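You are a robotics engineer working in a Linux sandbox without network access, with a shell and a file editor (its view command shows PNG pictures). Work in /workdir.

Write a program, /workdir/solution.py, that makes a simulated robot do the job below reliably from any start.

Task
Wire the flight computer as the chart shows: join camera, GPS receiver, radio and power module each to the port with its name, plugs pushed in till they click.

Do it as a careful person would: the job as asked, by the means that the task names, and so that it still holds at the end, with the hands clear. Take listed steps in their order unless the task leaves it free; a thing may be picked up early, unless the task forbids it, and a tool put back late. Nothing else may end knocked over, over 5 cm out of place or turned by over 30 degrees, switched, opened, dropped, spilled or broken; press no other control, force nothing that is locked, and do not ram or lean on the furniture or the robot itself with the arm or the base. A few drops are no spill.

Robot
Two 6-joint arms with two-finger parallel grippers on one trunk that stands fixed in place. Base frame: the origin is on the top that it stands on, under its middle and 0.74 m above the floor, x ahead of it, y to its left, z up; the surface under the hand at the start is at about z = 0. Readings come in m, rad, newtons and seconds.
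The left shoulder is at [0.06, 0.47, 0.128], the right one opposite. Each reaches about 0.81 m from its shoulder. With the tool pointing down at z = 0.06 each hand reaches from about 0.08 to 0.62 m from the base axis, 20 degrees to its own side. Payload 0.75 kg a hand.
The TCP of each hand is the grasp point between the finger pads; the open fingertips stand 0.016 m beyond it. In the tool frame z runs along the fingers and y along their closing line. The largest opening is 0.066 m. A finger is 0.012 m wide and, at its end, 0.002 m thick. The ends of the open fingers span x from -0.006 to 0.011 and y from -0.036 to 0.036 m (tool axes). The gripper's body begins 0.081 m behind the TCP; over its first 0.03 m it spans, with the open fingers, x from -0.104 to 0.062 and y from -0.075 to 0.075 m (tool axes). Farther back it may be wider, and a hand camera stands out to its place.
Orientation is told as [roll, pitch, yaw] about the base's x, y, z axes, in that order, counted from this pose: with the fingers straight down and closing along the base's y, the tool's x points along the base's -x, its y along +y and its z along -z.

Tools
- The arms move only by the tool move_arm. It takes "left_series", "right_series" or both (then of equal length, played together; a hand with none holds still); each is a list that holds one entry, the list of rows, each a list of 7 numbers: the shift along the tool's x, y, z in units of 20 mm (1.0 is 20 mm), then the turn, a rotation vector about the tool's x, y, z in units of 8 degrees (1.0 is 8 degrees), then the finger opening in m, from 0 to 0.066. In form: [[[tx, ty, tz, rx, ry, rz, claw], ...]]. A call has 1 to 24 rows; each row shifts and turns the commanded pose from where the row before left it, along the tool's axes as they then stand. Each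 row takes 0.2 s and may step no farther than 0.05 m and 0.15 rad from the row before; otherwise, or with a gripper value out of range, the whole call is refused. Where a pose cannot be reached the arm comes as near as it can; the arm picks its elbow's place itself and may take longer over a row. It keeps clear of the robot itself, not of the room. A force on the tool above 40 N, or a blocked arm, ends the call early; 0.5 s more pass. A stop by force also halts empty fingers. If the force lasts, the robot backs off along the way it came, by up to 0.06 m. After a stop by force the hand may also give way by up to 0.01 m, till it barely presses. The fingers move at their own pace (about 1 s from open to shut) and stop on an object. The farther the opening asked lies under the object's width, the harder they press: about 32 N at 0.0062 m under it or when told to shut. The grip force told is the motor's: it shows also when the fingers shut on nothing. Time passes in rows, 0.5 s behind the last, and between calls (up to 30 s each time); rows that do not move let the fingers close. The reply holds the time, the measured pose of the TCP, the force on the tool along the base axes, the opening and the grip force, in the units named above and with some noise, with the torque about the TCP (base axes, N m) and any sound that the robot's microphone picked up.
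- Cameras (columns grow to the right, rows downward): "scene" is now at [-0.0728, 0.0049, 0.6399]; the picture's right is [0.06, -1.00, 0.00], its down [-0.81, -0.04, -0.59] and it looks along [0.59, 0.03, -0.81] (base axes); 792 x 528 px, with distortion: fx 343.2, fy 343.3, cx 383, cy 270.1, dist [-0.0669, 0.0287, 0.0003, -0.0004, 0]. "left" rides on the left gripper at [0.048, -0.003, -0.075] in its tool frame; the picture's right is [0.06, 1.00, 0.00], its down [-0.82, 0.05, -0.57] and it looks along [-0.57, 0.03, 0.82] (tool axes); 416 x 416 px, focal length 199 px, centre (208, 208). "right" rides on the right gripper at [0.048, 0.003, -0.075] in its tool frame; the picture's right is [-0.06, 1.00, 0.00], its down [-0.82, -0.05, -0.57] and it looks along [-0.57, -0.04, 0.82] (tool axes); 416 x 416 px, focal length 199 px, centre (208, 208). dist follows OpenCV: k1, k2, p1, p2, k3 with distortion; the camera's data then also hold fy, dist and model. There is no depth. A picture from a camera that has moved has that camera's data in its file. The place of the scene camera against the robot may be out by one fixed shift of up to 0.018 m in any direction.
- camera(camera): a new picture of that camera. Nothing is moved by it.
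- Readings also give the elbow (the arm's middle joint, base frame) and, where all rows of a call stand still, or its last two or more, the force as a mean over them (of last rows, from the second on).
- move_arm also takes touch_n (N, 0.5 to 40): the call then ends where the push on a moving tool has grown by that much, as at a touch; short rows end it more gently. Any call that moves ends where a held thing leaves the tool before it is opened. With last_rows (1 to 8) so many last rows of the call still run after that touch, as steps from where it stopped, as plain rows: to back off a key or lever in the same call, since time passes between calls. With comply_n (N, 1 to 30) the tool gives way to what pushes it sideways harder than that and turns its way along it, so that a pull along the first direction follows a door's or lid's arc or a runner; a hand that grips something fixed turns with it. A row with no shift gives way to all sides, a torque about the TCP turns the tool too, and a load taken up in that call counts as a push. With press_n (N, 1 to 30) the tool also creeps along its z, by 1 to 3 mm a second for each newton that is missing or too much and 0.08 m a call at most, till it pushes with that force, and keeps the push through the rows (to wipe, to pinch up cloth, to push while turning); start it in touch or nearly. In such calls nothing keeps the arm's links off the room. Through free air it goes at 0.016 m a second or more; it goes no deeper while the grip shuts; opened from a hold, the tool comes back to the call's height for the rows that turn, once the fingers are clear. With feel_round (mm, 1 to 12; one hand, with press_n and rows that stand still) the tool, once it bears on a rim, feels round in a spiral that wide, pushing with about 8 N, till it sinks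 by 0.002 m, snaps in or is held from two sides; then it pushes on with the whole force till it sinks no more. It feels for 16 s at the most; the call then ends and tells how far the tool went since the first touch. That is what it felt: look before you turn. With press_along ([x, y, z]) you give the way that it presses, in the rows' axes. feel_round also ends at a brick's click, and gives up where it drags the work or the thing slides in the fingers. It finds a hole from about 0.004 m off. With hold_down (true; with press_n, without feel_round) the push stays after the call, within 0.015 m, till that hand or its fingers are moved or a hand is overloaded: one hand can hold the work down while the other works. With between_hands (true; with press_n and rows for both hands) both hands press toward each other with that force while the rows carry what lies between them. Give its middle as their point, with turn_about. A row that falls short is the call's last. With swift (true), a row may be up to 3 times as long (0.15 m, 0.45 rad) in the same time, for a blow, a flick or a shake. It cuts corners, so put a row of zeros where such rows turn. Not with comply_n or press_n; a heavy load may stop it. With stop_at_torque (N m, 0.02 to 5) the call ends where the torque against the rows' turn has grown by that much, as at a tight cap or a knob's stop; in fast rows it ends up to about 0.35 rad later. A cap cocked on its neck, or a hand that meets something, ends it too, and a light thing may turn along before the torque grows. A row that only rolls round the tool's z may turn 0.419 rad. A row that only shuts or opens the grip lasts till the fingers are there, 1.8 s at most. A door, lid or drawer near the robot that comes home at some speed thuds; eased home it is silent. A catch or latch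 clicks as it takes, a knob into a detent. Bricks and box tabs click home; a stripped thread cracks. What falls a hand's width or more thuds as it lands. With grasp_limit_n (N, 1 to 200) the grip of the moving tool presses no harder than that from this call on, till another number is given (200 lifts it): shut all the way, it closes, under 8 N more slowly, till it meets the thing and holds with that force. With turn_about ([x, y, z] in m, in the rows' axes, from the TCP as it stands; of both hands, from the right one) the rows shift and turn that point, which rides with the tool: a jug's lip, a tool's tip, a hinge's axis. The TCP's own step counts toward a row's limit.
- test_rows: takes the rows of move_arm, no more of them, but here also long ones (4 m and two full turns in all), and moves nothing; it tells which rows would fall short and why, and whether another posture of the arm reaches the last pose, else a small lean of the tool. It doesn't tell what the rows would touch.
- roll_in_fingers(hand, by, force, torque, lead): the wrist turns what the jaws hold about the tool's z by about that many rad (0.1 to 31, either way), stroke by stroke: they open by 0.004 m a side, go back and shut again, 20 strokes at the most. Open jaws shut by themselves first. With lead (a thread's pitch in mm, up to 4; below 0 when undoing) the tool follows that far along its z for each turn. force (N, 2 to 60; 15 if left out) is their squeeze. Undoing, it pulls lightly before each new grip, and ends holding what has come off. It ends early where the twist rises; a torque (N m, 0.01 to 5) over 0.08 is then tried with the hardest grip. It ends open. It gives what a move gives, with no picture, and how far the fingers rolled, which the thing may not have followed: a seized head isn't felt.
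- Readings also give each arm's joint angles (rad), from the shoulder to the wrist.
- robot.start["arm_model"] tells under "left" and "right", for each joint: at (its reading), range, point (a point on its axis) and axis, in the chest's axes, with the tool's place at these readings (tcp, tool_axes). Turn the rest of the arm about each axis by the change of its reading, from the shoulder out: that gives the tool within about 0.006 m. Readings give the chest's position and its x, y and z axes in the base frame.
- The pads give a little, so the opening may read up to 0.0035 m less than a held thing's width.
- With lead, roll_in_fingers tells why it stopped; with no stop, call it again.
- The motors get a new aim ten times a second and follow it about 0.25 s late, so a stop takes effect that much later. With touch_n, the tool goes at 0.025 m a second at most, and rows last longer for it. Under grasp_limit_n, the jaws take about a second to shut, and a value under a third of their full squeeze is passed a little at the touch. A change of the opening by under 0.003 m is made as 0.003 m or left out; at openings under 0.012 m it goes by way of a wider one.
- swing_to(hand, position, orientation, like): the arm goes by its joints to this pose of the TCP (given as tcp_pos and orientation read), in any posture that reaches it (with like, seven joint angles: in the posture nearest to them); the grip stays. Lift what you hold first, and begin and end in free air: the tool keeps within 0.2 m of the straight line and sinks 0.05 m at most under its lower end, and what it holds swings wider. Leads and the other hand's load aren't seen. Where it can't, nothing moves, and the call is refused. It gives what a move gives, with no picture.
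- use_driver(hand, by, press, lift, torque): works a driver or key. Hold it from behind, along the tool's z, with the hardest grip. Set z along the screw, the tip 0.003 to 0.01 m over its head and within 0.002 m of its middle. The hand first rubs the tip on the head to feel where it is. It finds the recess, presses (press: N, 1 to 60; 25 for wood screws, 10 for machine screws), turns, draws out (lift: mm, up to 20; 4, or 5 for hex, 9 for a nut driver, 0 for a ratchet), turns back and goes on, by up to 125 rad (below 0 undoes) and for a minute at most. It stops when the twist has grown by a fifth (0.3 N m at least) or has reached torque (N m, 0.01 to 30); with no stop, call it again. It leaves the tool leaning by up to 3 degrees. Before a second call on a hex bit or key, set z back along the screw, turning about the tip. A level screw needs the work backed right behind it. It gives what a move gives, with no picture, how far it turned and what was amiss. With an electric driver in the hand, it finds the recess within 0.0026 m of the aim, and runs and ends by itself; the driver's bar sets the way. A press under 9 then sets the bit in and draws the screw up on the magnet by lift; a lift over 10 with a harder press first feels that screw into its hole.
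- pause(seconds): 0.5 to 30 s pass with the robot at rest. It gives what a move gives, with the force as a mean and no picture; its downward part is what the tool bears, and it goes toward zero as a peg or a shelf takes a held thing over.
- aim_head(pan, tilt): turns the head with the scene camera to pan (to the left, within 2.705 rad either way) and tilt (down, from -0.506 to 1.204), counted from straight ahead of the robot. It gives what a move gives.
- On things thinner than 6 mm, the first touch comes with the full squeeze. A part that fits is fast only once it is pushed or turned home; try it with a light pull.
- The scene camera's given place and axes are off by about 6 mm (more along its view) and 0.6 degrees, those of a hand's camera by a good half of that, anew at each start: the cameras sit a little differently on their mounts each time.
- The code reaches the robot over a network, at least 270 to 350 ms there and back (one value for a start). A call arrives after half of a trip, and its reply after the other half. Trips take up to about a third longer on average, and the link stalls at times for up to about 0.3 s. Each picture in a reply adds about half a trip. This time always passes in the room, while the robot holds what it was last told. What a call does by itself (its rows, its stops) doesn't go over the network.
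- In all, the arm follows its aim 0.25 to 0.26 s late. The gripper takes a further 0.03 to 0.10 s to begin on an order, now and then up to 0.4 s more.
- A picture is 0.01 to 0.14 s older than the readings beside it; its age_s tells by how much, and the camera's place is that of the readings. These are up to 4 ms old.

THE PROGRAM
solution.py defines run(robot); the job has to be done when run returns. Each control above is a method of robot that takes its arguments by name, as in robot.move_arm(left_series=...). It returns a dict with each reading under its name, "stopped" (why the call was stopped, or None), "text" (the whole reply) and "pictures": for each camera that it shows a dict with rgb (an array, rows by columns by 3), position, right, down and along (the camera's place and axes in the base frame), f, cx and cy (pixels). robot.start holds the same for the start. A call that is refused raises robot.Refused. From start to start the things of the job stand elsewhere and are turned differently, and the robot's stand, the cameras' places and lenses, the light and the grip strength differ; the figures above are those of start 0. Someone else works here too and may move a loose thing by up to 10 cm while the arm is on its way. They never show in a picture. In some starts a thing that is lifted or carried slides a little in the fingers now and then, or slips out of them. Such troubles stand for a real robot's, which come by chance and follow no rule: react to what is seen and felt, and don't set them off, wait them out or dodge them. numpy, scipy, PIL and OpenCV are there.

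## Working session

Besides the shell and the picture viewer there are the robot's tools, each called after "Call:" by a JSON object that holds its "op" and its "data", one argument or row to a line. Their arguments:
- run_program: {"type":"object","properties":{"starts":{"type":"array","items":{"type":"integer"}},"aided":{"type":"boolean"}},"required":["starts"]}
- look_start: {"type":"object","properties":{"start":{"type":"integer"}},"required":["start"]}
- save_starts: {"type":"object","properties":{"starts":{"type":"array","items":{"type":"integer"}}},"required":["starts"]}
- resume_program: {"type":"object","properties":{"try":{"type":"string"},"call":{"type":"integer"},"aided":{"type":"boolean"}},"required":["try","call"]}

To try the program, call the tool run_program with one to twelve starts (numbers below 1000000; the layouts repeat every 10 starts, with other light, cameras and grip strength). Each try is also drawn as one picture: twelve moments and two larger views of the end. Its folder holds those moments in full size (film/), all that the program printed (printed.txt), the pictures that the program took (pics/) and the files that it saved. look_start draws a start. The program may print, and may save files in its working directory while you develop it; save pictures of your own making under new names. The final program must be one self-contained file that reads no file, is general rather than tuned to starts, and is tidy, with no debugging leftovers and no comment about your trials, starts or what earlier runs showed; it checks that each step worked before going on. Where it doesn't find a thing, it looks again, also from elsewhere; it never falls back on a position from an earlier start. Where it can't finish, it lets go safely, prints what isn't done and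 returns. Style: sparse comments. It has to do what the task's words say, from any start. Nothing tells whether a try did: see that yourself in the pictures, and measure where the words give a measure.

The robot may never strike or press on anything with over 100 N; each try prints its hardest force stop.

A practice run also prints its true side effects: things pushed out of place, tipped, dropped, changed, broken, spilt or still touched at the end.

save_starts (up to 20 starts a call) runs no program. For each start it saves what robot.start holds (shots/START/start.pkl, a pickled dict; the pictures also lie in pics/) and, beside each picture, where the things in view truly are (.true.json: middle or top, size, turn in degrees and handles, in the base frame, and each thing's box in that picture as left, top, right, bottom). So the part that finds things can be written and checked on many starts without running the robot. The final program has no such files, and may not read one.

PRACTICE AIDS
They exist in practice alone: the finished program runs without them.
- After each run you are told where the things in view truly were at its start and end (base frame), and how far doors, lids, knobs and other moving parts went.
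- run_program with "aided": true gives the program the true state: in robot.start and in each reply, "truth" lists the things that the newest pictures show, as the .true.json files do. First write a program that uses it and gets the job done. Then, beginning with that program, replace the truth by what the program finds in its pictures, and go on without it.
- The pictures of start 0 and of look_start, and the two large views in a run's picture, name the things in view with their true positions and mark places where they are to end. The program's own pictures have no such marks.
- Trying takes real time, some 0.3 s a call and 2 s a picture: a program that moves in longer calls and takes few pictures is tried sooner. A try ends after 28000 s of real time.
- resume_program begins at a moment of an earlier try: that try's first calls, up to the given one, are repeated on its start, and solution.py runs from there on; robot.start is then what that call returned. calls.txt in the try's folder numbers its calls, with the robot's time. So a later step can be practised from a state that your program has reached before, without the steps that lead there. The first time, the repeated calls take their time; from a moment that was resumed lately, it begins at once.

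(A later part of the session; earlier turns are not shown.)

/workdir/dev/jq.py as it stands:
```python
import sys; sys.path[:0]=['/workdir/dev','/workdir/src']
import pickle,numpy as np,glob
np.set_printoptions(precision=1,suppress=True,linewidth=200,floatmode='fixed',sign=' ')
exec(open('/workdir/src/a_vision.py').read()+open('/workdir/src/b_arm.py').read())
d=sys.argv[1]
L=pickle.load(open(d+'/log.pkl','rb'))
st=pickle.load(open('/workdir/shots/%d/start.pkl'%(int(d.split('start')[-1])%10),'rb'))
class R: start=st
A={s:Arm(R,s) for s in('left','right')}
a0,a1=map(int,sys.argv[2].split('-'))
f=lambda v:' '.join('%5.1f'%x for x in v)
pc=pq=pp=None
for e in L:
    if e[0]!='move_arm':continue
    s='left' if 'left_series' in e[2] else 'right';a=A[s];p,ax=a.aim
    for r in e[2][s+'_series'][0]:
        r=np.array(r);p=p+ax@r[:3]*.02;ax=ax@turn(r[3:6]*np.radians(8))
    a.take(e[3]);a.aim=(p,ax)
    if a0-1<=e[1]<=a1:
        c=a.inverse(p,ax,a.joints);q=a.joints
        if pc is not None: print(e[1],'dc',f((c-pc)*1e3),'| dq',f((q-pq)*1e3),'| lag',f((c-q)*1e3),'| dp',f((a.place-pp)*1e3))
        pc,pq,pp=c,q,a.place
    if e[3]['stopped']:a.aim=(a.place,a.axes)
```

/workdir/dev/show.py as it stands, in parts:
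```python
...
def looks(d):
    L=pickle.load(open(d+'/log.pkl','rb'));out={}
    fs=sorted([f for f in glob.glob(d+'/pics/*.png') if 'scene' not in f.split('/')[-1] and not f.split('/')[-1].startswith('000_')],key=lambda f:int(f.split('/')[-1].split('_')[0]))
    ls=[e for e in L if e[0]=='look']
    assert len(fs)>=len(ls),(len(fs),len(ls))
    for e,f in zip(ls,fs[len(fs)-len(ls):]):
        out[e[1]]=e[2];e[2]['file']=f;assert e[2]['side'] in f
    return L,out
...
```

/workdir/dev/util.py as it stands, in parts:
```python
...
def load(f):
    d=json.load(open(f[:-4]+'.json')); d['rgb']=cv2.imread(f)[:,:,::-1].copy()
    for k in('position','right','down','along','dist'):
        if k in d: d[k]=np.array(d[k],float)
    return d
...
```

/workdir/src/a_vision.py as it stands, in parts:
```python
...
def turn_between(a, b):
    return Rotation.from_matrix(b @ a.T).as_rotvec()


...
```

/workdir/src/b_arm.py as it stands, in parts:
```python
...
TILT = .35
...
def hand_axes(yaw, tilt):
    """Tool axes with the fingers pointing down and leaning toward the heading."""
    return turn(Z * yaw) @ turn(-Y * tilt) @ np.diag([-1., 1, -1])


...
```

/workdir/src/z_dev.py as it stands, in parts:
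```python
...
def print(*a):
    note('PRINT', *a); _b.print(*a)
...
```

```bash
cd /workdir && grep -v " sight \| held " runs/018_start0/trace.txt | cut -c1-150
```

```text
3 mount right 0.964 [4.8 -2.0 -6.7]
7 mount left 0.967 [0.7 -0.4 -0.8]
12 locate left ('computer', 'GPS') 0.873 0.928 [-21.9 2.9 0.9] [0.4 -0.6 -0.5]
15 locate right ('computer', 'RADIO') 0.858 0.965 [-18.5 5.6 -0.3] [-1.0 -0.4 1.7]
16 row [362.6 -50.5 0.0] [-20.2 4.3 0.0]
18 connect red [240.0 -288.5 7.0] -6 ('power module', 'POWER') right 0 0.35 True
20 locate right ('power module', 'POWER') 0.906 0.943 [1.4 4.4 -2.5] [-1.3 0.4 1.8]
22 spot 1.2 [7.0 -4.0 0.0] 6 0.989 [-2.4 -0.7 3.0] [1.5 0.4 -1.4]
25 spot 1.18 [0.0 1.0 0.0] 1.37 0.956 [-1.3 -0.4 1.0] [-0.4 1.7 -1.4]
27 down [0.9 -0.1 2.2]
29 touch [-0.2 -0.1 -0.3] [-12.7 -9.5 26.7] w29.0
34 lifted [0.5 0.9 1.6] [1.2 1.5 1.3] w28.0
35 grip 0.0108 [-7.6 0.0 17.2]
49 R land [-0.0 -0.0 -6.0] from [-2.6 0.2 -5.6] read [-2.0 -1.7 -7.6]
50 R touch4 [-2.4 -1.9 -7.0] [-10.8 -2.8 2.7] w10.8
52 R touch7 [-2.1 -1.6 -7.3] [-12.3 -3.0 -1.4] w10.8
54 R touch4 [-2.4 -1.6 -7.2] [-9.5 -2.2 -0.5] w10.8
54 R trim ('power module', 'POWER', 'red') right [-1.6 -0.1 2.5]
62 R land [0.0 0.0 0.0] from [-2.8 -0.0 0.3] read [0.4 0.1 -0.1]
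63 R   4N [1.0 -0.1 -0.3] [-2.4 0.1 -0.8] w10.8
65 R   wig 3 [2.0 0.2 -0.5] [-3.1 0.7 1.3] w10.8
66 R   8N [2.4 0.1 -0.3] [-4.0 2.2 -1.2] w10.8
79 R land [0.0 0.0 1.2] from [-2.5 -0.1 1.0] read [0.4 -2.4 1.1]
80 R   4N [0.4 -2.4 1.1] [-2.9 1.1 0.5] w10.8
82 R   wig 3 [2.0 -0.9 1.2] [-0.5 1.0 -1.6] w10.8
83 R   8N [2.2 -0.8 1.4] [-3.9 2.4 -3.0] w10.8
96 R land [0.0 0.0 -1.2] from [-1.3 0.4 0.4] read [0.3 -0.9 -3.7]
97 R   4N [0.0 -1.2 -3.5] [-5.2 -2.5 0.7] w10.8
99 R   wig 3 [0.3 -0.4 -4.7] [-2.9 1.1 1.8] w10.8
101 R   wig 5 [-0.1 1.0 -4.8] [-2.9 0.5 1.4] w10.8
103 R   wig 7 [0.1 1.8 -5.4] [-1.4 0.8 -1.1] w10.8
104 R   8N [0.1 1.8 -5.5] [-5.7 1.6 -0.5] w10.8
119 R land [0.0 1.2 0.0] from [-1.5 1.2 0.4] read [1.4 0.1 0.1]
120 R   4N [2.1 0.1 -0.4] [-0.4 0.8 1.3] w10.8
121 R   8N [2.4 0.0 -0.4] [-4.7 -0.5 -1.8] w10.8
131 R land [0.0 -1.2 0.0] from [-1.5 -0.7 0.1] read [0.6 -2.8 0.1]
132 R   4N [0.7 -2.8 0.4] [-1.3 0.4 0.5] w10.8
134 R   wig 3 [0.9 -2.7 -0.1] [-3.5 -0.6 -1.5] w10.8
136 R   wig 5 [1.1 -3.0 -1.0] [-0.1 1.5 -1.9] w10.9
138 R   wig 7 [0.5 -2.6 -1.4] [-2.9 -0.2 -2.0] w10.9
139 R   8N [0.8 -2.4 -0.9] [-4.0 0.9 -1.4] w10.8
149 R land [0.0 0.0 2.2] from [-3.2 0.0 2.2] read [0.4 1.0 2.9]
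150 R   4N [0.9 0.9 3.1] [-4.3 0.6 -0.3] w10.8
152 R   wig 3 [1.5 -0.6 2.7] [-1.5 1.3 -0.5] w10.8
153 R   8N [1.5 -0.5 2.6] [-7.2 0.3 0.1] w10.8
166 R land [0.0 0.0 -2.2] from [-1.8 0.1 -2.5] read [1.5 -0.3 -0.7]
167 R   4N [1.8 -0.3 -0.4] [-1.8 0.5 -0.5] w10.8
168 R   8N [2.2 -0.1 0.1] [-4.8 0.8 -2.3] w10.8
183 R land [0.0 2.2 0.0] from [-3.1 1.8 -0.2] read [1.1 -0.1 0.3]
184 R   4N [1.7 0.0 0.2] [-2.2 -0.8 -1.6] w10.8
185 R   8N [2.0 0.0 0.2] [-5.7 -0.7 -2.3] w10.8
197 R land [0.0 -2.2 0.0] from [-1.5 -2.0 0.1] read [-0.0 -3.1 0.1]
198 R   4N [0.8 -3.2 0.0] [-5.5 0.3 1.1] w10.8
200 R   wig 3 [1.2 -0.6 -0.4] [-1.1 -0.7 -1.4] w10.8
202 R   wig 5 [1.8 -2.2 -0.3] [-0.9 1.0 -2.2] w10.9
203 R   8N [1.8 -0.3 -0.1] [-3.0 2.4 -3.1] w10.9
214 R land [0.0 2.0 2.0] from [-2.2 2.2 2.3] read [0.9 0.7 2.0]
215 R   4N [1.1 0.8 1.9] [-1.0 2.7 -0.4] w10.8
217 R   wig 3 [1.6 -0.5 1.6] [0.3 0.2 -2.0] w10.8
218 R   8N [1.7 -0.3 1.6] [-3.9 0.3 -1.4] w10.8
231 R land [0.0 0.0 0.0] from [-2.0 0.3 0.2] read [0.7 -1.0 0.4]
232 R   4N [1.3 -1.1 0.3] [-0.1 -0.9 0.0] w10.8
234 R   wig 3 [1.4 -0.4 -0.4] [-2.0 1.2 -2.5] w10.8
235 R   8N [1.5 -0.3 -0.5] [-3.7 1.3 -3.2] w10.8
236 R push 10 [1.8 -0.3 -0.3] False None [-7.8 0.4 -4.0] w10.8
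237 R push 12 [2.1 -0.2 -0.1] False None [-9.7 0.1 -4.5] w10.8
238 R push 14 [2.3 -0.2 -0.1] False None [-12.0 -0.3 -5.8] w10.8
239 R push 16 [3.3 -0.3 0.0] False None [-12.3 1.1 -5.3] w10.8
240 R push 18 [3.8 -0.3 -0.1] False None [-15.0 -0.9 -6.6] w10.8
241 R push 20 [4.8 -0.1 -0.3] False None [-15.1 -0.1 -7.2] w10.8
242 R push 22 [5.5 -0.3 -0.2] False None [-16.8 -1.2 -9.4] w10.8
243 R push 24 [6.6 -0.2 -0.0] False None [-19.3 -0.7 -7.9] w10.8
244 R push 26 [8.7 -0.5 0.6] False None [-16.6 0.6 -11.7] w10.9
245 TEXT ['heard: snap']
245 R push 28 [11.1 -0.6 0.8] True None [-25.8 -1.0 -7.2] w10.8
247 R home [10.3 -0.3 0.1]
252 connect black [318.0 80.5 7.0] -12 ('camera', 'CAMERA') left 0 0.35 True
254 locate left ('camera', 'CAMERA') 0.897 0.92 [-1.9 -5.2 -1.6] [0.7 0.4 -0.9]
256 spot 1.07 [-1.0 0.0 0.0] 0 0.67 [0.3 -0.3 -1.9] [0.4 -0.7 0.3]
258 spot 1.09 [2.0 -1.0 0.0] -0.264 0.722 [-2.6 0.6 1.7] [0.5 -1.7 0.3]
264 down [0.3 -0.1 4.0]
266 touch [0.4 -0.5 3.8] [-8.7 14.0 24.6] w38.4
272 lifted [1.0 -0.4 -0.2] [3.7 -6.0 2.9] w37.1
273 grip 0.0197 [-10.4 -0.0 16.0]
289 R land [-0.0 -0.0 -6.0] from [-1.9 0.3 -6.1] read [-0.7 0.5 -6.0]
290 R touch4 [-0.5 0.5 -5.9] [-5.7 -0.3 -0.4] w19.7
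292 R touch7 [-0.5 0.6 -6.1] [-10.5 2.7 -1.1] w19.7
294 R touch4 [-0.5 0.5 -6.0] [-6.7 0.1 -0.9] w19.7
294 R trim ('camera', 'CAMERA', 'black') left [-0.3 0.0 0.5]
301 R land [0.0 0.0 0.0] from [-2.1 0.3 -0.0] read [0.3 -0.6 -0.1]
302 R   4N [0.3 -0.6 0.1] [-2.4 -2.9 -3.7] w19.7
304 R   wig 3 [0.9 1.1 -0.1] [-1.0 -1.4 -1.9] w19.7
306 R   wig 5 [0.9 1.4 0.0] [-2.9 -0.8 -0.5] w19.7
308 R   wig 7 [0.9 1.7 -0.1] [-2.0 -1.5 -0.7] w19.7
309 R   8N [1.0 1.5 0.2] [-7.2 0.3 -4.6] w19.7
320 R land [0.0 0.0 1.2] from [-2.0 0.3 0.9] read [-0.4 1.3 0.6]
321 R   4N [-0.3 1.3 0.5] [-3.2 -2.2 -4.4] w19.7
323 R   wig 3 [0.8 1.6 0.0] [-0.4 -2.8 -4.5] w19.7
325 R   wig 5 [0.9 1.6 0.0] [-1.5 -3.1 -2.9] w19.7
327 R   wig 7 [0.7 1.5 0.2] [-2.8 -0.2 -3.0] w19.7
328 R   8N [0.8 1.4 0.3] [-5.6 -1.3 -4.4] w19.7
336 R land [0.0 0.0 -1.2] from [-1.8 0.1 -1.1] read [1.0 0.0 -0.3]
337 R   4N [0.9 -0.0 0.2] [-1.4 -1.8 -1.9] w19.7
339 R   wig 3 [1.8 0.9 0.4] [-2.3 -0.4 1.2] w19.7
340 R   8N [2.2 0.9 0.7] [-4.5 -2.3 -2.3] w19.7
354 R land [0.0 1.2 0.0] from [-1.5 1.5 0.4] read [0.0 1.1 -0.0]
355 R   4N [-0.3 1.0 0.2] [-2.7 -3.0 -3.9] w19.7
357 R   wig 3 [1.1 1.7 0.0] [-1.1 -4.0 -2.8] w19.7
359 R   wig 5 [0.9 1.4 -0.1] [-1.0 -0.6 -1.2] w19.7
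361 R   wig 7 [1.0 1.7 -0.2] [-0.9 -3.4 -0.4] w19.7
362 R   8N [1.2 1.6 -0.0] [-5.4 -2.3 -2.9] w19.7
371 R land [0.0 -1.2 0.0] from [-3.1 -1.2 -0.0] read [0.8 0.4 -0.0]
372 R   4N [1.1 0.4 0.3] [-1.4 -2.6 -2.8] w19.7
374 R   wig 3 [1.8 1.0 0.1] [-0.7 -2.6 0.4] w19.7
375 R   8N [2.0 0.9 0.4] [-4.2 -3.0 -3.5] w19.7
387 R land [0.0 0.0 2.2] from [-1.2 -1.0 3.1] read [-0.2 0.7 2.5]
388 R   4N [0.0 0.6 3.2] [-1.8 -2.1 -0.5] w19.7
390 R   wig 3 [0.1 -0.1 2.7] [-1.2 -3.9 -1.7] w19.7
392 R   wig 5 [-0.2 1.8 2.6] [-2.5 -2.0 -0.9] w19.7
394 R   wig 7 [0.0 3.9 2.4] [-5.5 2.4 -0.4] w19.7
395 R   8N [0.0 3.8 2.5] [-9.3 2.3 -1.9] w19.7
410 R land [0.0 0.0 -2.2] from [-2.3 0.5 -2.1] read [-0.5 0.3 -2.5]
411 R   4N [0.3 0.5 -2.3] [-2.4 -3.6 2.3] w19.7
413 R   wig 3 [1.0 1.3 -2.2] [-4.2 1.0 0.0] w19.7
415 R   wig 5 [1.8 1.1 0.0] [-2.9 -1.5 1.2] w19.7
416 R   8N [2.2 1.0 0.2] [-3.9 -2.9 -1.1] w19.7
430 R land [0.0 2.2 0.0] from [-2.0 2.0 0.0] read [-0.1 3.6 0.4]
431 R   4N [0.4 3.5 0.5] [-2.1 -2.4 -0.2] w19.7
433 R   wig 3 [0.2 3.1 0.5] [-5.7 -0.2 -0.4] w19.7
435 R   wig 5 [0.3 3.3 -0.0] [-2.4 -1.0 -1.4] w19.7
437 R   wig 7 [1.1 1.3 0.2] [-1.0 -3.4 0.8] w19.7
438 R   8N [1.1 1.3 0.3] [-6.1 -0.9 -2.3] w19.7
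446 R land [0.0 -2.2 0.0] from [-2.6 -2.6 -0.0] read [0.5 -1.7 0.0]
447 R   4N [0.0 -2.0 0.6] [-5.5 3.6 -1.3] w19.7
449 R   wig 3 [-0.0 -2.7 -0.2] [-5.4 0.6 -0.1] w19.7
451 R   wig 5 [0.3 -3.6 -1.5] [-4.7 -0.8 -0.8] w19.7
453 R   wig 7 [1.9 -0.2 0.2] [-5.1 2.8 0.6] w19.7
454 R   8N [2.4 -0.1 0.3] [-7.5 0.7 -1.7] w19.7
466 R land [0.0 2.0 2.0] from [-1.5 1.8 2.4] read [0.1 1.0 1.9]
467 R   4N [0.3 1.2 2.4] [-2.2 -2.5 -1.3] w19.7
469 R   wig 3 [0.5 1.5 2.3] [-4.1 -1.7 -2.3] w19.7
471 R   wig 5 [0.5 1.6 2.4] [-3.9 -2.1 -0.8] w19.7
473 R   wig 7 [0.3 1.6 0.0] [-2.3 -3.1 -1.6] w19.7
474 R   8N [0.4 1.5 0.1] [-6.3 -2.4 -4.0] w19.7
482 R land [0.0 0.0 0.0] from [-2.7 0.1 -0.0] read [1.0 1.3 0.0]
483 R   4N [0.8 1.5 0.1] [-0.4 -3.3 -4.0] w19.7
485 R   wig 3 [1.2 1.3 0.1] [0.2 -4.4 -0.3] w19.7
487 R   wig 5 [0.8 1.7 -0.0] [-0.7 -3.8 -1.6] w19.7
489 R   wig 7 [0.3 1.8 0.1] [-2.7 -2.2 -0.7] w19.7
490 R   8N [0.5 1.5 0.4] [-5.6 -2.2 -3.6] w19.7
491 R push 10 [0.5 1.4 0.4] False None [-8.1 0.2 -5.6] w19.7
492 R push 12 [1.3 1.4 0.5] False None [-7.4 -2.2 -5.2] w19.7
493 R push 14 [1.5 1.2 0.5] False None [-11.6 -1.1 -7.3] w19.7
494 R push 16 [1.8 1.2 0.5] False None [-13.6 0.0 -6.0] w19.7
495 R push 18 [2.0 1.0 0.7] False None [-14.9 0.1 -7.4] w19.7
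496 R push 20 [2.3 0.8 0.6] False None [-15.7 -1.1 -9.2] w19.7
497 R push 22 [2.6 0.8 0.6] False None [-18.9 -1.1 -8.7] w19.7
498 R push 24 [3.3 0.8 0.6] False None [-22.4 -1.0 -10.9] w19.9
499 R push 26 [3.6 0.6 0.6] False None [-22.7 -0.7 -10.9] w19.7
500 R push 28 [4.4 0.6 1.0] False None [-25.5 0.8 -11.6] w19.7
501 R push 30 [4.7 0.6 1.0] False None [-27.2 1.6 -9.8] w19.7
502 R push 32 [5.2 0.6 0.9] False None [-30.6 -0.3 -9.7] w19.9
504 R home [7.9 0.7 0.0]
507 END 698 cpu 11.5
```

```bash
cd /workdir && cat > dev/rel.py <<'E'
import sys; sys.path[:0]=['/workdir/dev','/workdir/src']
from show import *
d=sys.argv[1];L,M=looks(d);a,b=map(int,sys.argv[2].split('-'))
f=lambda v:' '.join('%5.1f'%x for x in v)
for n,m in M.items():
    if a<=n<=b and m['held'] is not None:
        P,R=m['tool'][0]+m['tool'][1]@m['held'][0],m['tool'][1]@m['held'][1]
        Q,S=min(m['sites'].values(),key=lambda s:np.linalg.norm(s[0]-P))
        print(n,'front',f((P-Q)@S*1e3),'ang',f(np.degrees(turn_between(S,R)@S)),'| held',f(m['held'][0]*1e3),f(np.degrees(Rotation.from_matrix(hand_axes(0,TILT)@m['held'][1]).as_rotvec())),'| site',f(Q*1e3),f(np.degrees(Rotation.from_matrix(S).as_rotvec())))
E
python3 dev/rel.py runs/018_start0 36-70;python3 dev/rel.py runs/018_start0 228-304; python3 dev/rel.py runs/018_start0 470-505; python3 dev/show.py runs/018_start0 5 52,63,234,247,247,292,302,339,489,504 148,130,120,150,2.6
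```

```text
Traceback (most recent call last):
  File "/workdir/dev/rel.py", line 9, in <module>
    print(n,'front',f((P-Q)@S*1e3),'ang',f(np.degrees(turn_between(S,R)@S)),'| held',f(m['held'][0]*1e3),f(np.degrees(Rotation.from_matrix(hand_axes(0,TILT)@m['held'][1]).as_rotvec())),'| site',f(Q*1e3),f(np.degrees(Rotation.from_matrix(S).as_rotvec())))
                                                                                                                                           ^^^^^^^^^
NameError: name 'hand_axes' is not defined
Traceback (most recent call last):
  File "/workdir/dev/rel.py", line 9, in <module>
    print(n,'front',f((P-Q)@S*1e3),'ang',f(np.degrees(turn_between(S,R)@S)),'| held',f(m['held'][0]*1e3),f(np.degrees(Rotation.from_matrix(hand_axes(0,TILT)@m['held'][1]).as_rotvec())),'| site',f(Q*1e3),f(np.degrees(Rotation.from_matrix(S).as_rotvec())))
                                                                                                                                           ^^^^^^^^^
NameError: name 'hand_axes' is not defined
Traceback (most recent call last):
  File "/workdir/dev/rel.py", line 9, in <module>
    print(n,'front',f((P-Q)@S*1e3),'ang',f(np.degrees(turn_between(S,R)@S)),'| held',f(m['held'][0]*1e3),f(np.degrees(Rotation.from_matrix(hand_axes(0,TILT)@m['held'][1]).as_rotvec())),'| site',f(Q*1e3),f(np.degrees(Rotation.from_matrix(S).as_rotvec())))
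                                                                                                                                           ^^^^^^^^^
NameError: name 'hand_axes' is not defined
```

View /workdir/v/a.png

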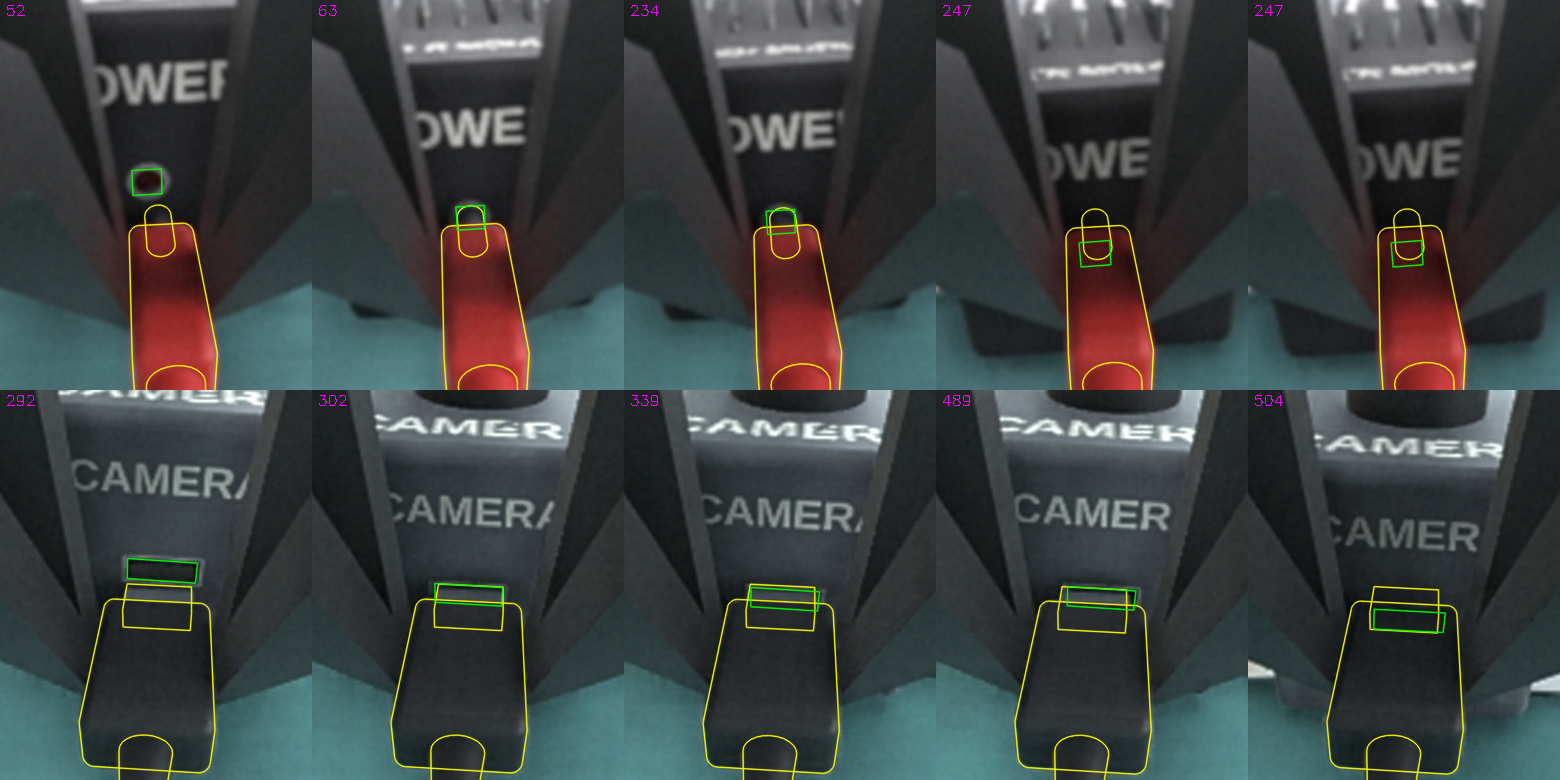

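```bash
cd /workdir && sed -i "s/^from show import \*/from show import *\nexec(open('\/workdir\/src\/b_arm.py').read())/" dev/rel.py; python3 dev/rel.py runs/018_start0 36-66;python3 dev/rel.py runs/018_start0 228-304; python3 dev/rel.py runs/018_start0 482-505; grep " held " runs/018_start0/trace.txt | awk '{print $3}' | tr '\n' ' '
```

```text
39 front -58.2   2.3   6.2 ang   0.4  -0.4   0.3 | held  -7.6   0.0  17.2   0.0   0.0   0.0 | site 361.7 -331.1  27.5  -1.3   0.4   1.3
43 front -20.3  -0.4  -5.8 ang   0.1   0.2  -0.1 | held  -7.8  -0.0  18.8  -0.1   1.4   0.0 | site 363.0 -329.5  28.2  -1.1  -0.0   1.0
50 front -11.5  -1.5  -7.9 ang  -0.1   0.4  -0.0 | held  -7.6  -0.1  18.2  -0.2   1.4  -0.0 | site 362.5 -330.1  28.2  -1.2   0.1   1.2
52 front -11.9  -1.8  -7.1 ang  -0.0   0.7  -0.7 | held  -7.4  -0.1  17.7  -0.2   1.7  -0.1 | site 362.5 -329.9  28.0  -1.3   0.0   1.4
54 front -11.8  -1.6  -7.3 ang  -0.2   0.9  -0.8 | held  -7.4  -0.1  17.8  -0.3   1.8  -0.2 | site 362.4 -330.1  28.2  -1.2   0.0   1.6
57 front -12.6   0.2   0.6 ang   0.1  -0.2  -0.2 | held  -7.4  -0.1  17.7  -0.3   1.7  -0.2 | site 362.6 -330.1  28.1  -1.2   0.1   1.7
63 front -11.6  -0.0   1.3 ang   0.8  -0.7   0.7 | held  -7.4  -0.2  17.9  -0.4   2.0  -0.3 | site 361.9 -330.4  28.1  -1.2   0.2   1.7
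65 front  -9.9  -0.2   0.7 ang   1.0  -1.1   0.9 | held  -7.4  -0.2  18.0  -0.4   2.0  -0.3 | site 361.3 -330.3  28.2  -1.2   0.4   1.7
232 front -11.5  -0.9   1.9 ang   0.8  -0.7   0.4 | held  -7.4  -0.2  18.4  -0.5   2.6  -0.2 | site 361.9 -330.3  28.1  -1.0   0.8   2.1
234 front -10.9  -0.5   1.3 ang   1.1  -0.6   0.6 | held  -7.3  -0.2  18.4  -0.5   2.8  -0.2 | site 361.2 -330.2  28.1  -1.1   0.8   2.2
247 front  -1.0  -0.6   2.1 ang   1.5  -0.0   0.3 | held  -7.2  -0.2  18.5  -0.5   3.6  -0.3 | site 361.0 -330.2  28.1  -1.1   0.8   2.2
277 front -58.9  -2.3   8.9 ang  -0.8  -0.5  -0.1 | held -10.4  -0.0  16.0   0.0   0.0   0.0 | site 363.0 229.3  28.4   0.7   0.4  -1.4
282 front -19.8  -0.7  -6.0 ang  -0.7  -0.3  -0.1 | held  -8.5   0.1  16.8   0.0  -1.0  -0.0 | site 362.7 228.9  29.3   0.7   0.4  -1.0
290 front  -9.8   0.5  -6.1 ang  -1.3  -0.4  -0.2 | held  -8.8   0.2  17.1   0.0  -1.7   0.0 | site 361.2 229.9  29.0   0.8   0.6  -1.0
292 front  -9.7   0.3  -5.7 ang  -1.4  -0.2  -0.2 | held  -8.9   0.2  17.2   0.1  -1.9   0.1 | site 361.1 229.9  28.9   0.8   0.2  -1.1
294 front  -9.6   0.5  -5.9 ang  -1.4  -0.1   0.0 | held  -8.9   0.3  17.2   0.1  -2.0   0.2 | site 361.0 229.8  29.2   0.8  -0.1  -1.1
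297 front -12.7   2.7  -3.1 ang  -0.0   0.3  -0.0 | held  -9.0   0.3  17.2   0.1  -2.1   0.2 | site 361.0 229.9  29.2   0.9  -0.3  -1.1
302 front  -9.3  -0.4   0.5 ang  -0.5   0.1   0.1 | held  -8.8   0.3  17.1   0.2  -1.8   0.3 | site 360.9 229.9  29.4   0.7  -0.1  -1.2
304 front  -8.3   0.8   0.5 ang  -0.5  -0.3   0.4 | held  -8.9   0.4  17.1   0.2  -2.1   0.3 | site 361.0 230.0  29.3   0.7  -0.1  -1.3
483 front  -9.0   1.2   0.4 ang  -0.8  -0.4  -0.1 | held  -8.5   0.4  17.5   0.4  -0.7   0.4 | site 360.5 230.1  29.0   0.5   0.5  -1.6
485 front  -8.3   1.2   0.2 ang  -1.0  -0.7  -0.4 | held  -8.5   0.4  17.5   0.5  -0.8   0.4 | site 360.6 229.9  29.0   0.6   0.6  -1.7
487 front  -8.9   1.6   0.6 ang  -1.1  -0.8   0.2 | held  -8.6   0.4  17.5   0.5  -0.9   0.4 | site 360.7 229.8  28.8   0.6   0.6  -1.7
489 front  -8.8   1.6   0.1 ang  -1.0  -0.7  -0.1 | held  -8.5   0.4  17.5   0.5  -0.8   0.4 | site 360.6 229.8  29.1   0.5   0.6  -1.8
504 front  -2.2   1.1   1.2 ang  -1.0  -1.5  -1.4 | held  -8.6   0.4  17.5   0.4  -0.8   0.4 | site 360.9 229.7  28.9   0.6   0.6  -1.8
1 0.988 0.995 0.994 0.991 0.987 0.995 0.994 0.995 0.989 0.994 0.997 0.993 0.989 0.992 0.994 0.994 0.992 0.997 0.994 0.992 0.994 0.99 0.997 0.991 0.989 0.998 0.993 0.997 0.991 0.997 0.996 0.996 0.983 0.993 0.996 0.994 0.997 0.997 0.994 0.918 0.918 0.917 0.877 0.881 0.873 0.887 0.87 0.885 0.876 0.886 0.909 0.863 0.858 0.86 0.863 0.889 0.881 0.865 0.916 0.871 0.879 0.868 0.881 0.916 0.87 0.875 0.917 0.879 0.871 0.859 0.848 0.917 0.869 0.876 0.84 0.916 0.848 0.838 0.861 0.878 0.909 0.854 0.86 0.876 0.842 0.897 0.826 0.827 0.819 0.882 0.913 0.884 0.897 0.891 0.892 0.698 
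```

```bash
cd /workdir && python3 - <<'E'
import pickle,glob,numpy as np
for d in sorted(glob.glob('runs/0*_start*')):
    try: L=pickle.load(open(d+'/log.pkl','rb'))
    except Exception as e: continue
    prev=[]
    for e in L:
        r=next((x for x in e if isinstance(x,dict) and 'text' in x),None) if isinstance(e,(tuple,list)) else (e if isinstance(e,dict) and 'text' in e else None)
        if r is None or 'left_wrist_force' not in r: continue
        s='left' if abs(r['left_wrist_force'][0])+r['left_grasp_force']>abs(r['right_wrist_force'][0])+r['right_grasp_force'] else 'right'
        prev.append((np.round(r[s+'_wrist_force']).tolist(),round(r[s+'_tcp_pos'][0]*1000,1)))
        if 'snap' in r['text']: print(d,s,r[s+'_width'],prev[-5:])
E
python3 dev/jq.py runs/018_start0 490-503;python3 dev/jq.py runs/018_start0 235-246
```

```text
runs/012_start0 left 0.0197 [([-14.0, 1.0, -1.0], 332.9), ([-15.0, 9.0, -8.0], 334.6), ([-18.0, 15.0, -9.0], 336.6), ([-18.0, 8.0, -4.0], 337.1), ([-20.0, 12.0, -6.0], 341.4)]
runs/014_start0 left 0.0168 [([-7.0, 0.0, -1.0], 337.9), ([-13.0, 5.0, -5.0], 339.3), ([-15.0, 6.0, -5.0], 339.8), ([-16.0, 4.0, -5.0], 340.3), ([-16.0, -0.0, -10.0], 344.5)]
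runs/014_start0 left 0.0168 [([-9.0, 6.0, -1.0], 337.2), ([-10.0, 6.0, -2.0], 337.5), ([-14.0, 4.0, -3.0], 337.7), ([-15.0, -0.0, -1.0], 340.1), ([-19.0, 1.0, -4.0], 343.8)]
runs/018_start0 right 0.0108 [([-15.0, -0.0, -7.0], 339.5), ([-17.0, -1.0, -9.0], 340.2), ([-19.0, -1.0, -8.0], 341.2), ([-17.0, 1.0, -12.0], 343.3), ([-26.0, -1.0, -7.0], 345.7)]
491 dc  -7.8   0.3  -3.4  -3.3  -2.0  -1.7 | dq   0.0   0.0   0.0  -2.0   0.0  -9.0 | lag -31.0  -0.4 -13.9 -25.4  -3.4  10.8 | dp   0.0   0.0   0.0
492 dc  -6.6  -0.7  -2.1  -3.8  -2.0   0.1 | dq  -2.0   0.0   0.0   0.0  -4.0   5.0 | lag -35.5  -1.1 -16.0 -29.1  -1.4   5.9 | dp   0.8  -0.1   0.0
493 dc  -8.5   0.9  -4.3  -2.8  -2.0  -2.7 | dq  -2.0   0.0   0.0   0.0  -1.0 -12.0 | lag -42.0  -0.2 -20.3 -32.0  -2.4  15.2 | dp   0.2   0.1   0.0
494 dc  -7.0  -0.3  -2.7  -3.5  -2.0  -0.4 | dq  -2.0   0.0   0.0   5.0   0.0  -9.0 | lag -47.0  -0.4 -22.9 -40.4  -4.5  23.8 | dp   0.3   0.0   0.1
495 dc  -7.1  -0.2  -2.8  -3.4  -2.2  -0.8 | dq   0.0   0.0  -2.0   0.0   0.0   6.0 | lag -54.1  -0.6 -23.8 -43.9  -6.7  17.0 | dp   0.2  -0.3   0.1
496 dc  -7.2  -0.2  -2.6  -3.5  -2.0  -0.9 | dq   0.0   0.0   0.0   0.0  -2.0   5.0 | lag -61.2  -0.8 -26.4 -47.4  -6.7  11.1 | dp   0.3  -0.2  -0.1
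497 dc  -7.4  -0.1  -2.9  -3.4  -2.0  -1.2 | dq   0.0   2.0   0.0  -2.0  -2.0  -4.0 | lag -68.6  -2.9 -29.2 -48.7  -6.7  14.0 | dp   0.2   0.0   0.0
498 dc  -7.2  -0.3  -2.7  -3.4  -1.9  -0.5 | dq  -1.0   0.0   0.0  -1.0   0.0 -12.0 | lag -74.7  -3.2 -31.9 -51.2  -8.6  25.5 | dp   0.7   0.2  -0.1
499 dc  -8.2   0.7  -4.0  -3.0  -2.0  -1.7 | dq   0.0   0.0  -2.0  -2.0   0.0   0.0 | lag -82.9  -2.5 -33.9 -52.1 -10.6  23.8 | dp   0.3  -0.1   0.0
500 dc  -7.5   0.0  -2.9  -3.4  -1.9  -0.9 | dq  -2.0   2.0   0.0   0.0   0.0  -7.0 | lag -88.4  -4.5 -36.8 -55.5 -12.5  29.8 | dp   0.8   0.0   0.4
501 dc  -8.1   0.7  -4.2  -2.9  -2.2  -2.1 | dq   0.0   0.0  -1.0   2.0   0.0   0.0 | lag -96.5  -3.8 -40.0 -60.4 -14.7  27.8 | dp   0.3  -0.1   0.0
502 dc  -7.4  -0.1  -2.9  -3.4  -2.1  -1.0 | dq  -2.0   2.0  -2.0  -2.0  -2.0   4.0 | lag -101.9  -5.8 -40.9 -61.8 -14.8  22.8 | dp   0.5   0.0  -0.1
503 dc  97.4  11.2  30.1  56.1  30.2  -1.8 | dq  -3.0   1.0  -2.0  -3.0  -3.0  -6.0 | lag  -1.5   4.4  -8.8  -2.8  18.3  27.0 | dp   2.2   0.5   0.1
236 dc  -6.9   3.1  -6.9  -0.5  -3.4  -4.7 | dq  -2.0   0.0   0.0   0.0  -2.0  -4.0 | lag -20.9  -0.2 -16.4 -20.0  -4.1  10.4 | dp   0.3   0.0   0.1
237 dc  -4.3   0.0  -3.6  -2.0  -2.8  -1.0 | dq   3.0   0.0   0.0  -7.0   0.0  16.0 | lag -28.3  -0.2 -19.9 -15.0  -7.0  -6.6 | dp   0.2   0.3   0.2
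238 dc  -4.2  -0.2  -3.3  -2.3  -2.6  -1.0 | dq  -1.0   2.0   0.0   0.0   0.0  -9.0 | lag -31.5  -2.4 -23.2 -17.3  -9.5   1.5 | dp   0.2  -0.2   0.0
239 dc  -4.0  -0.4  -3.2  -2.3  -2.8  -0.4 | dq  -2.0   0.0  -2.0   2.0  -4.0  -1.0 | lag -33.5  -2.8 -24.4 -21.6  -8.3   2.0 | dp   1.0   0.0   0.0
240 dc  -6.0   2.0  -5.6  -0.9  -3.1  -3.3 | dq  -4.0   1.0  -1.0   3.0  -1.0 -11.0 | lag -35.5  -1.8 -29.0 -25.5 -10.5   9.7 | dp   0.5  -0.1  -0.1
241 dc  -4.6   0.5  -4.1  -1.7  -3.1  -1.4 | dq   0.0   4.0   0.0  -7.0  -4.0   9.0 | lag -40.1  -5.3 -33.1 -20.2  -9.5  -0.7 | dp   1.0   0.3  -0.3
242 dc  -5.9   1.9  -5.7  -1.0  -2.9  -3.5 | dq  -1.0   2.0  -2.0   2.0   0.0  -4.0 | lag -45.0  -5.4 -36.8 -23.2 -12.4  -0.2 | dp   0.7  -0.2   0.1
243 dc  -5.2   1.0  -4.6  -1.5  -3.1  -2.1 | dq   0.0   1.0  -2.0  -5.0   0.0   4.0 | lag -50.2  -5.5 -39.5 -19.7 -15.5  -6.3 | dp   1.0   0.2   0.1
244 dc  -5.9   2.0  -5.6  -1.2  -2.9  -3.3 | dq  -9.0   2.0  -5.0   8.0  -5.0 -17.0 | lag -47.1  -5.5 -40.0 -28.9 -13.4   7.4 | dp   2.1  -0.4   0.5
245 dc  -8.1   4.8  -8.8   1.1  -4.1  -6.5 | dq   0.0   5.0  -7.0  -3.0   2.0  24.0 | lag -55.2  -5.6 -41.8 -24.8 -19.6 -23.1 | dp   2.4   0.5   0.2
246 dc  42.0  17.5  27.5  34.5  33.9  -8.0 | dq  -4.0   4.0  -7.0  19.0  10.0 -30.0 | lag  -9.2   7.9  -7.3  -9.3   4.3  -1.1 | dp   0.0  -0.2   0.2
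```

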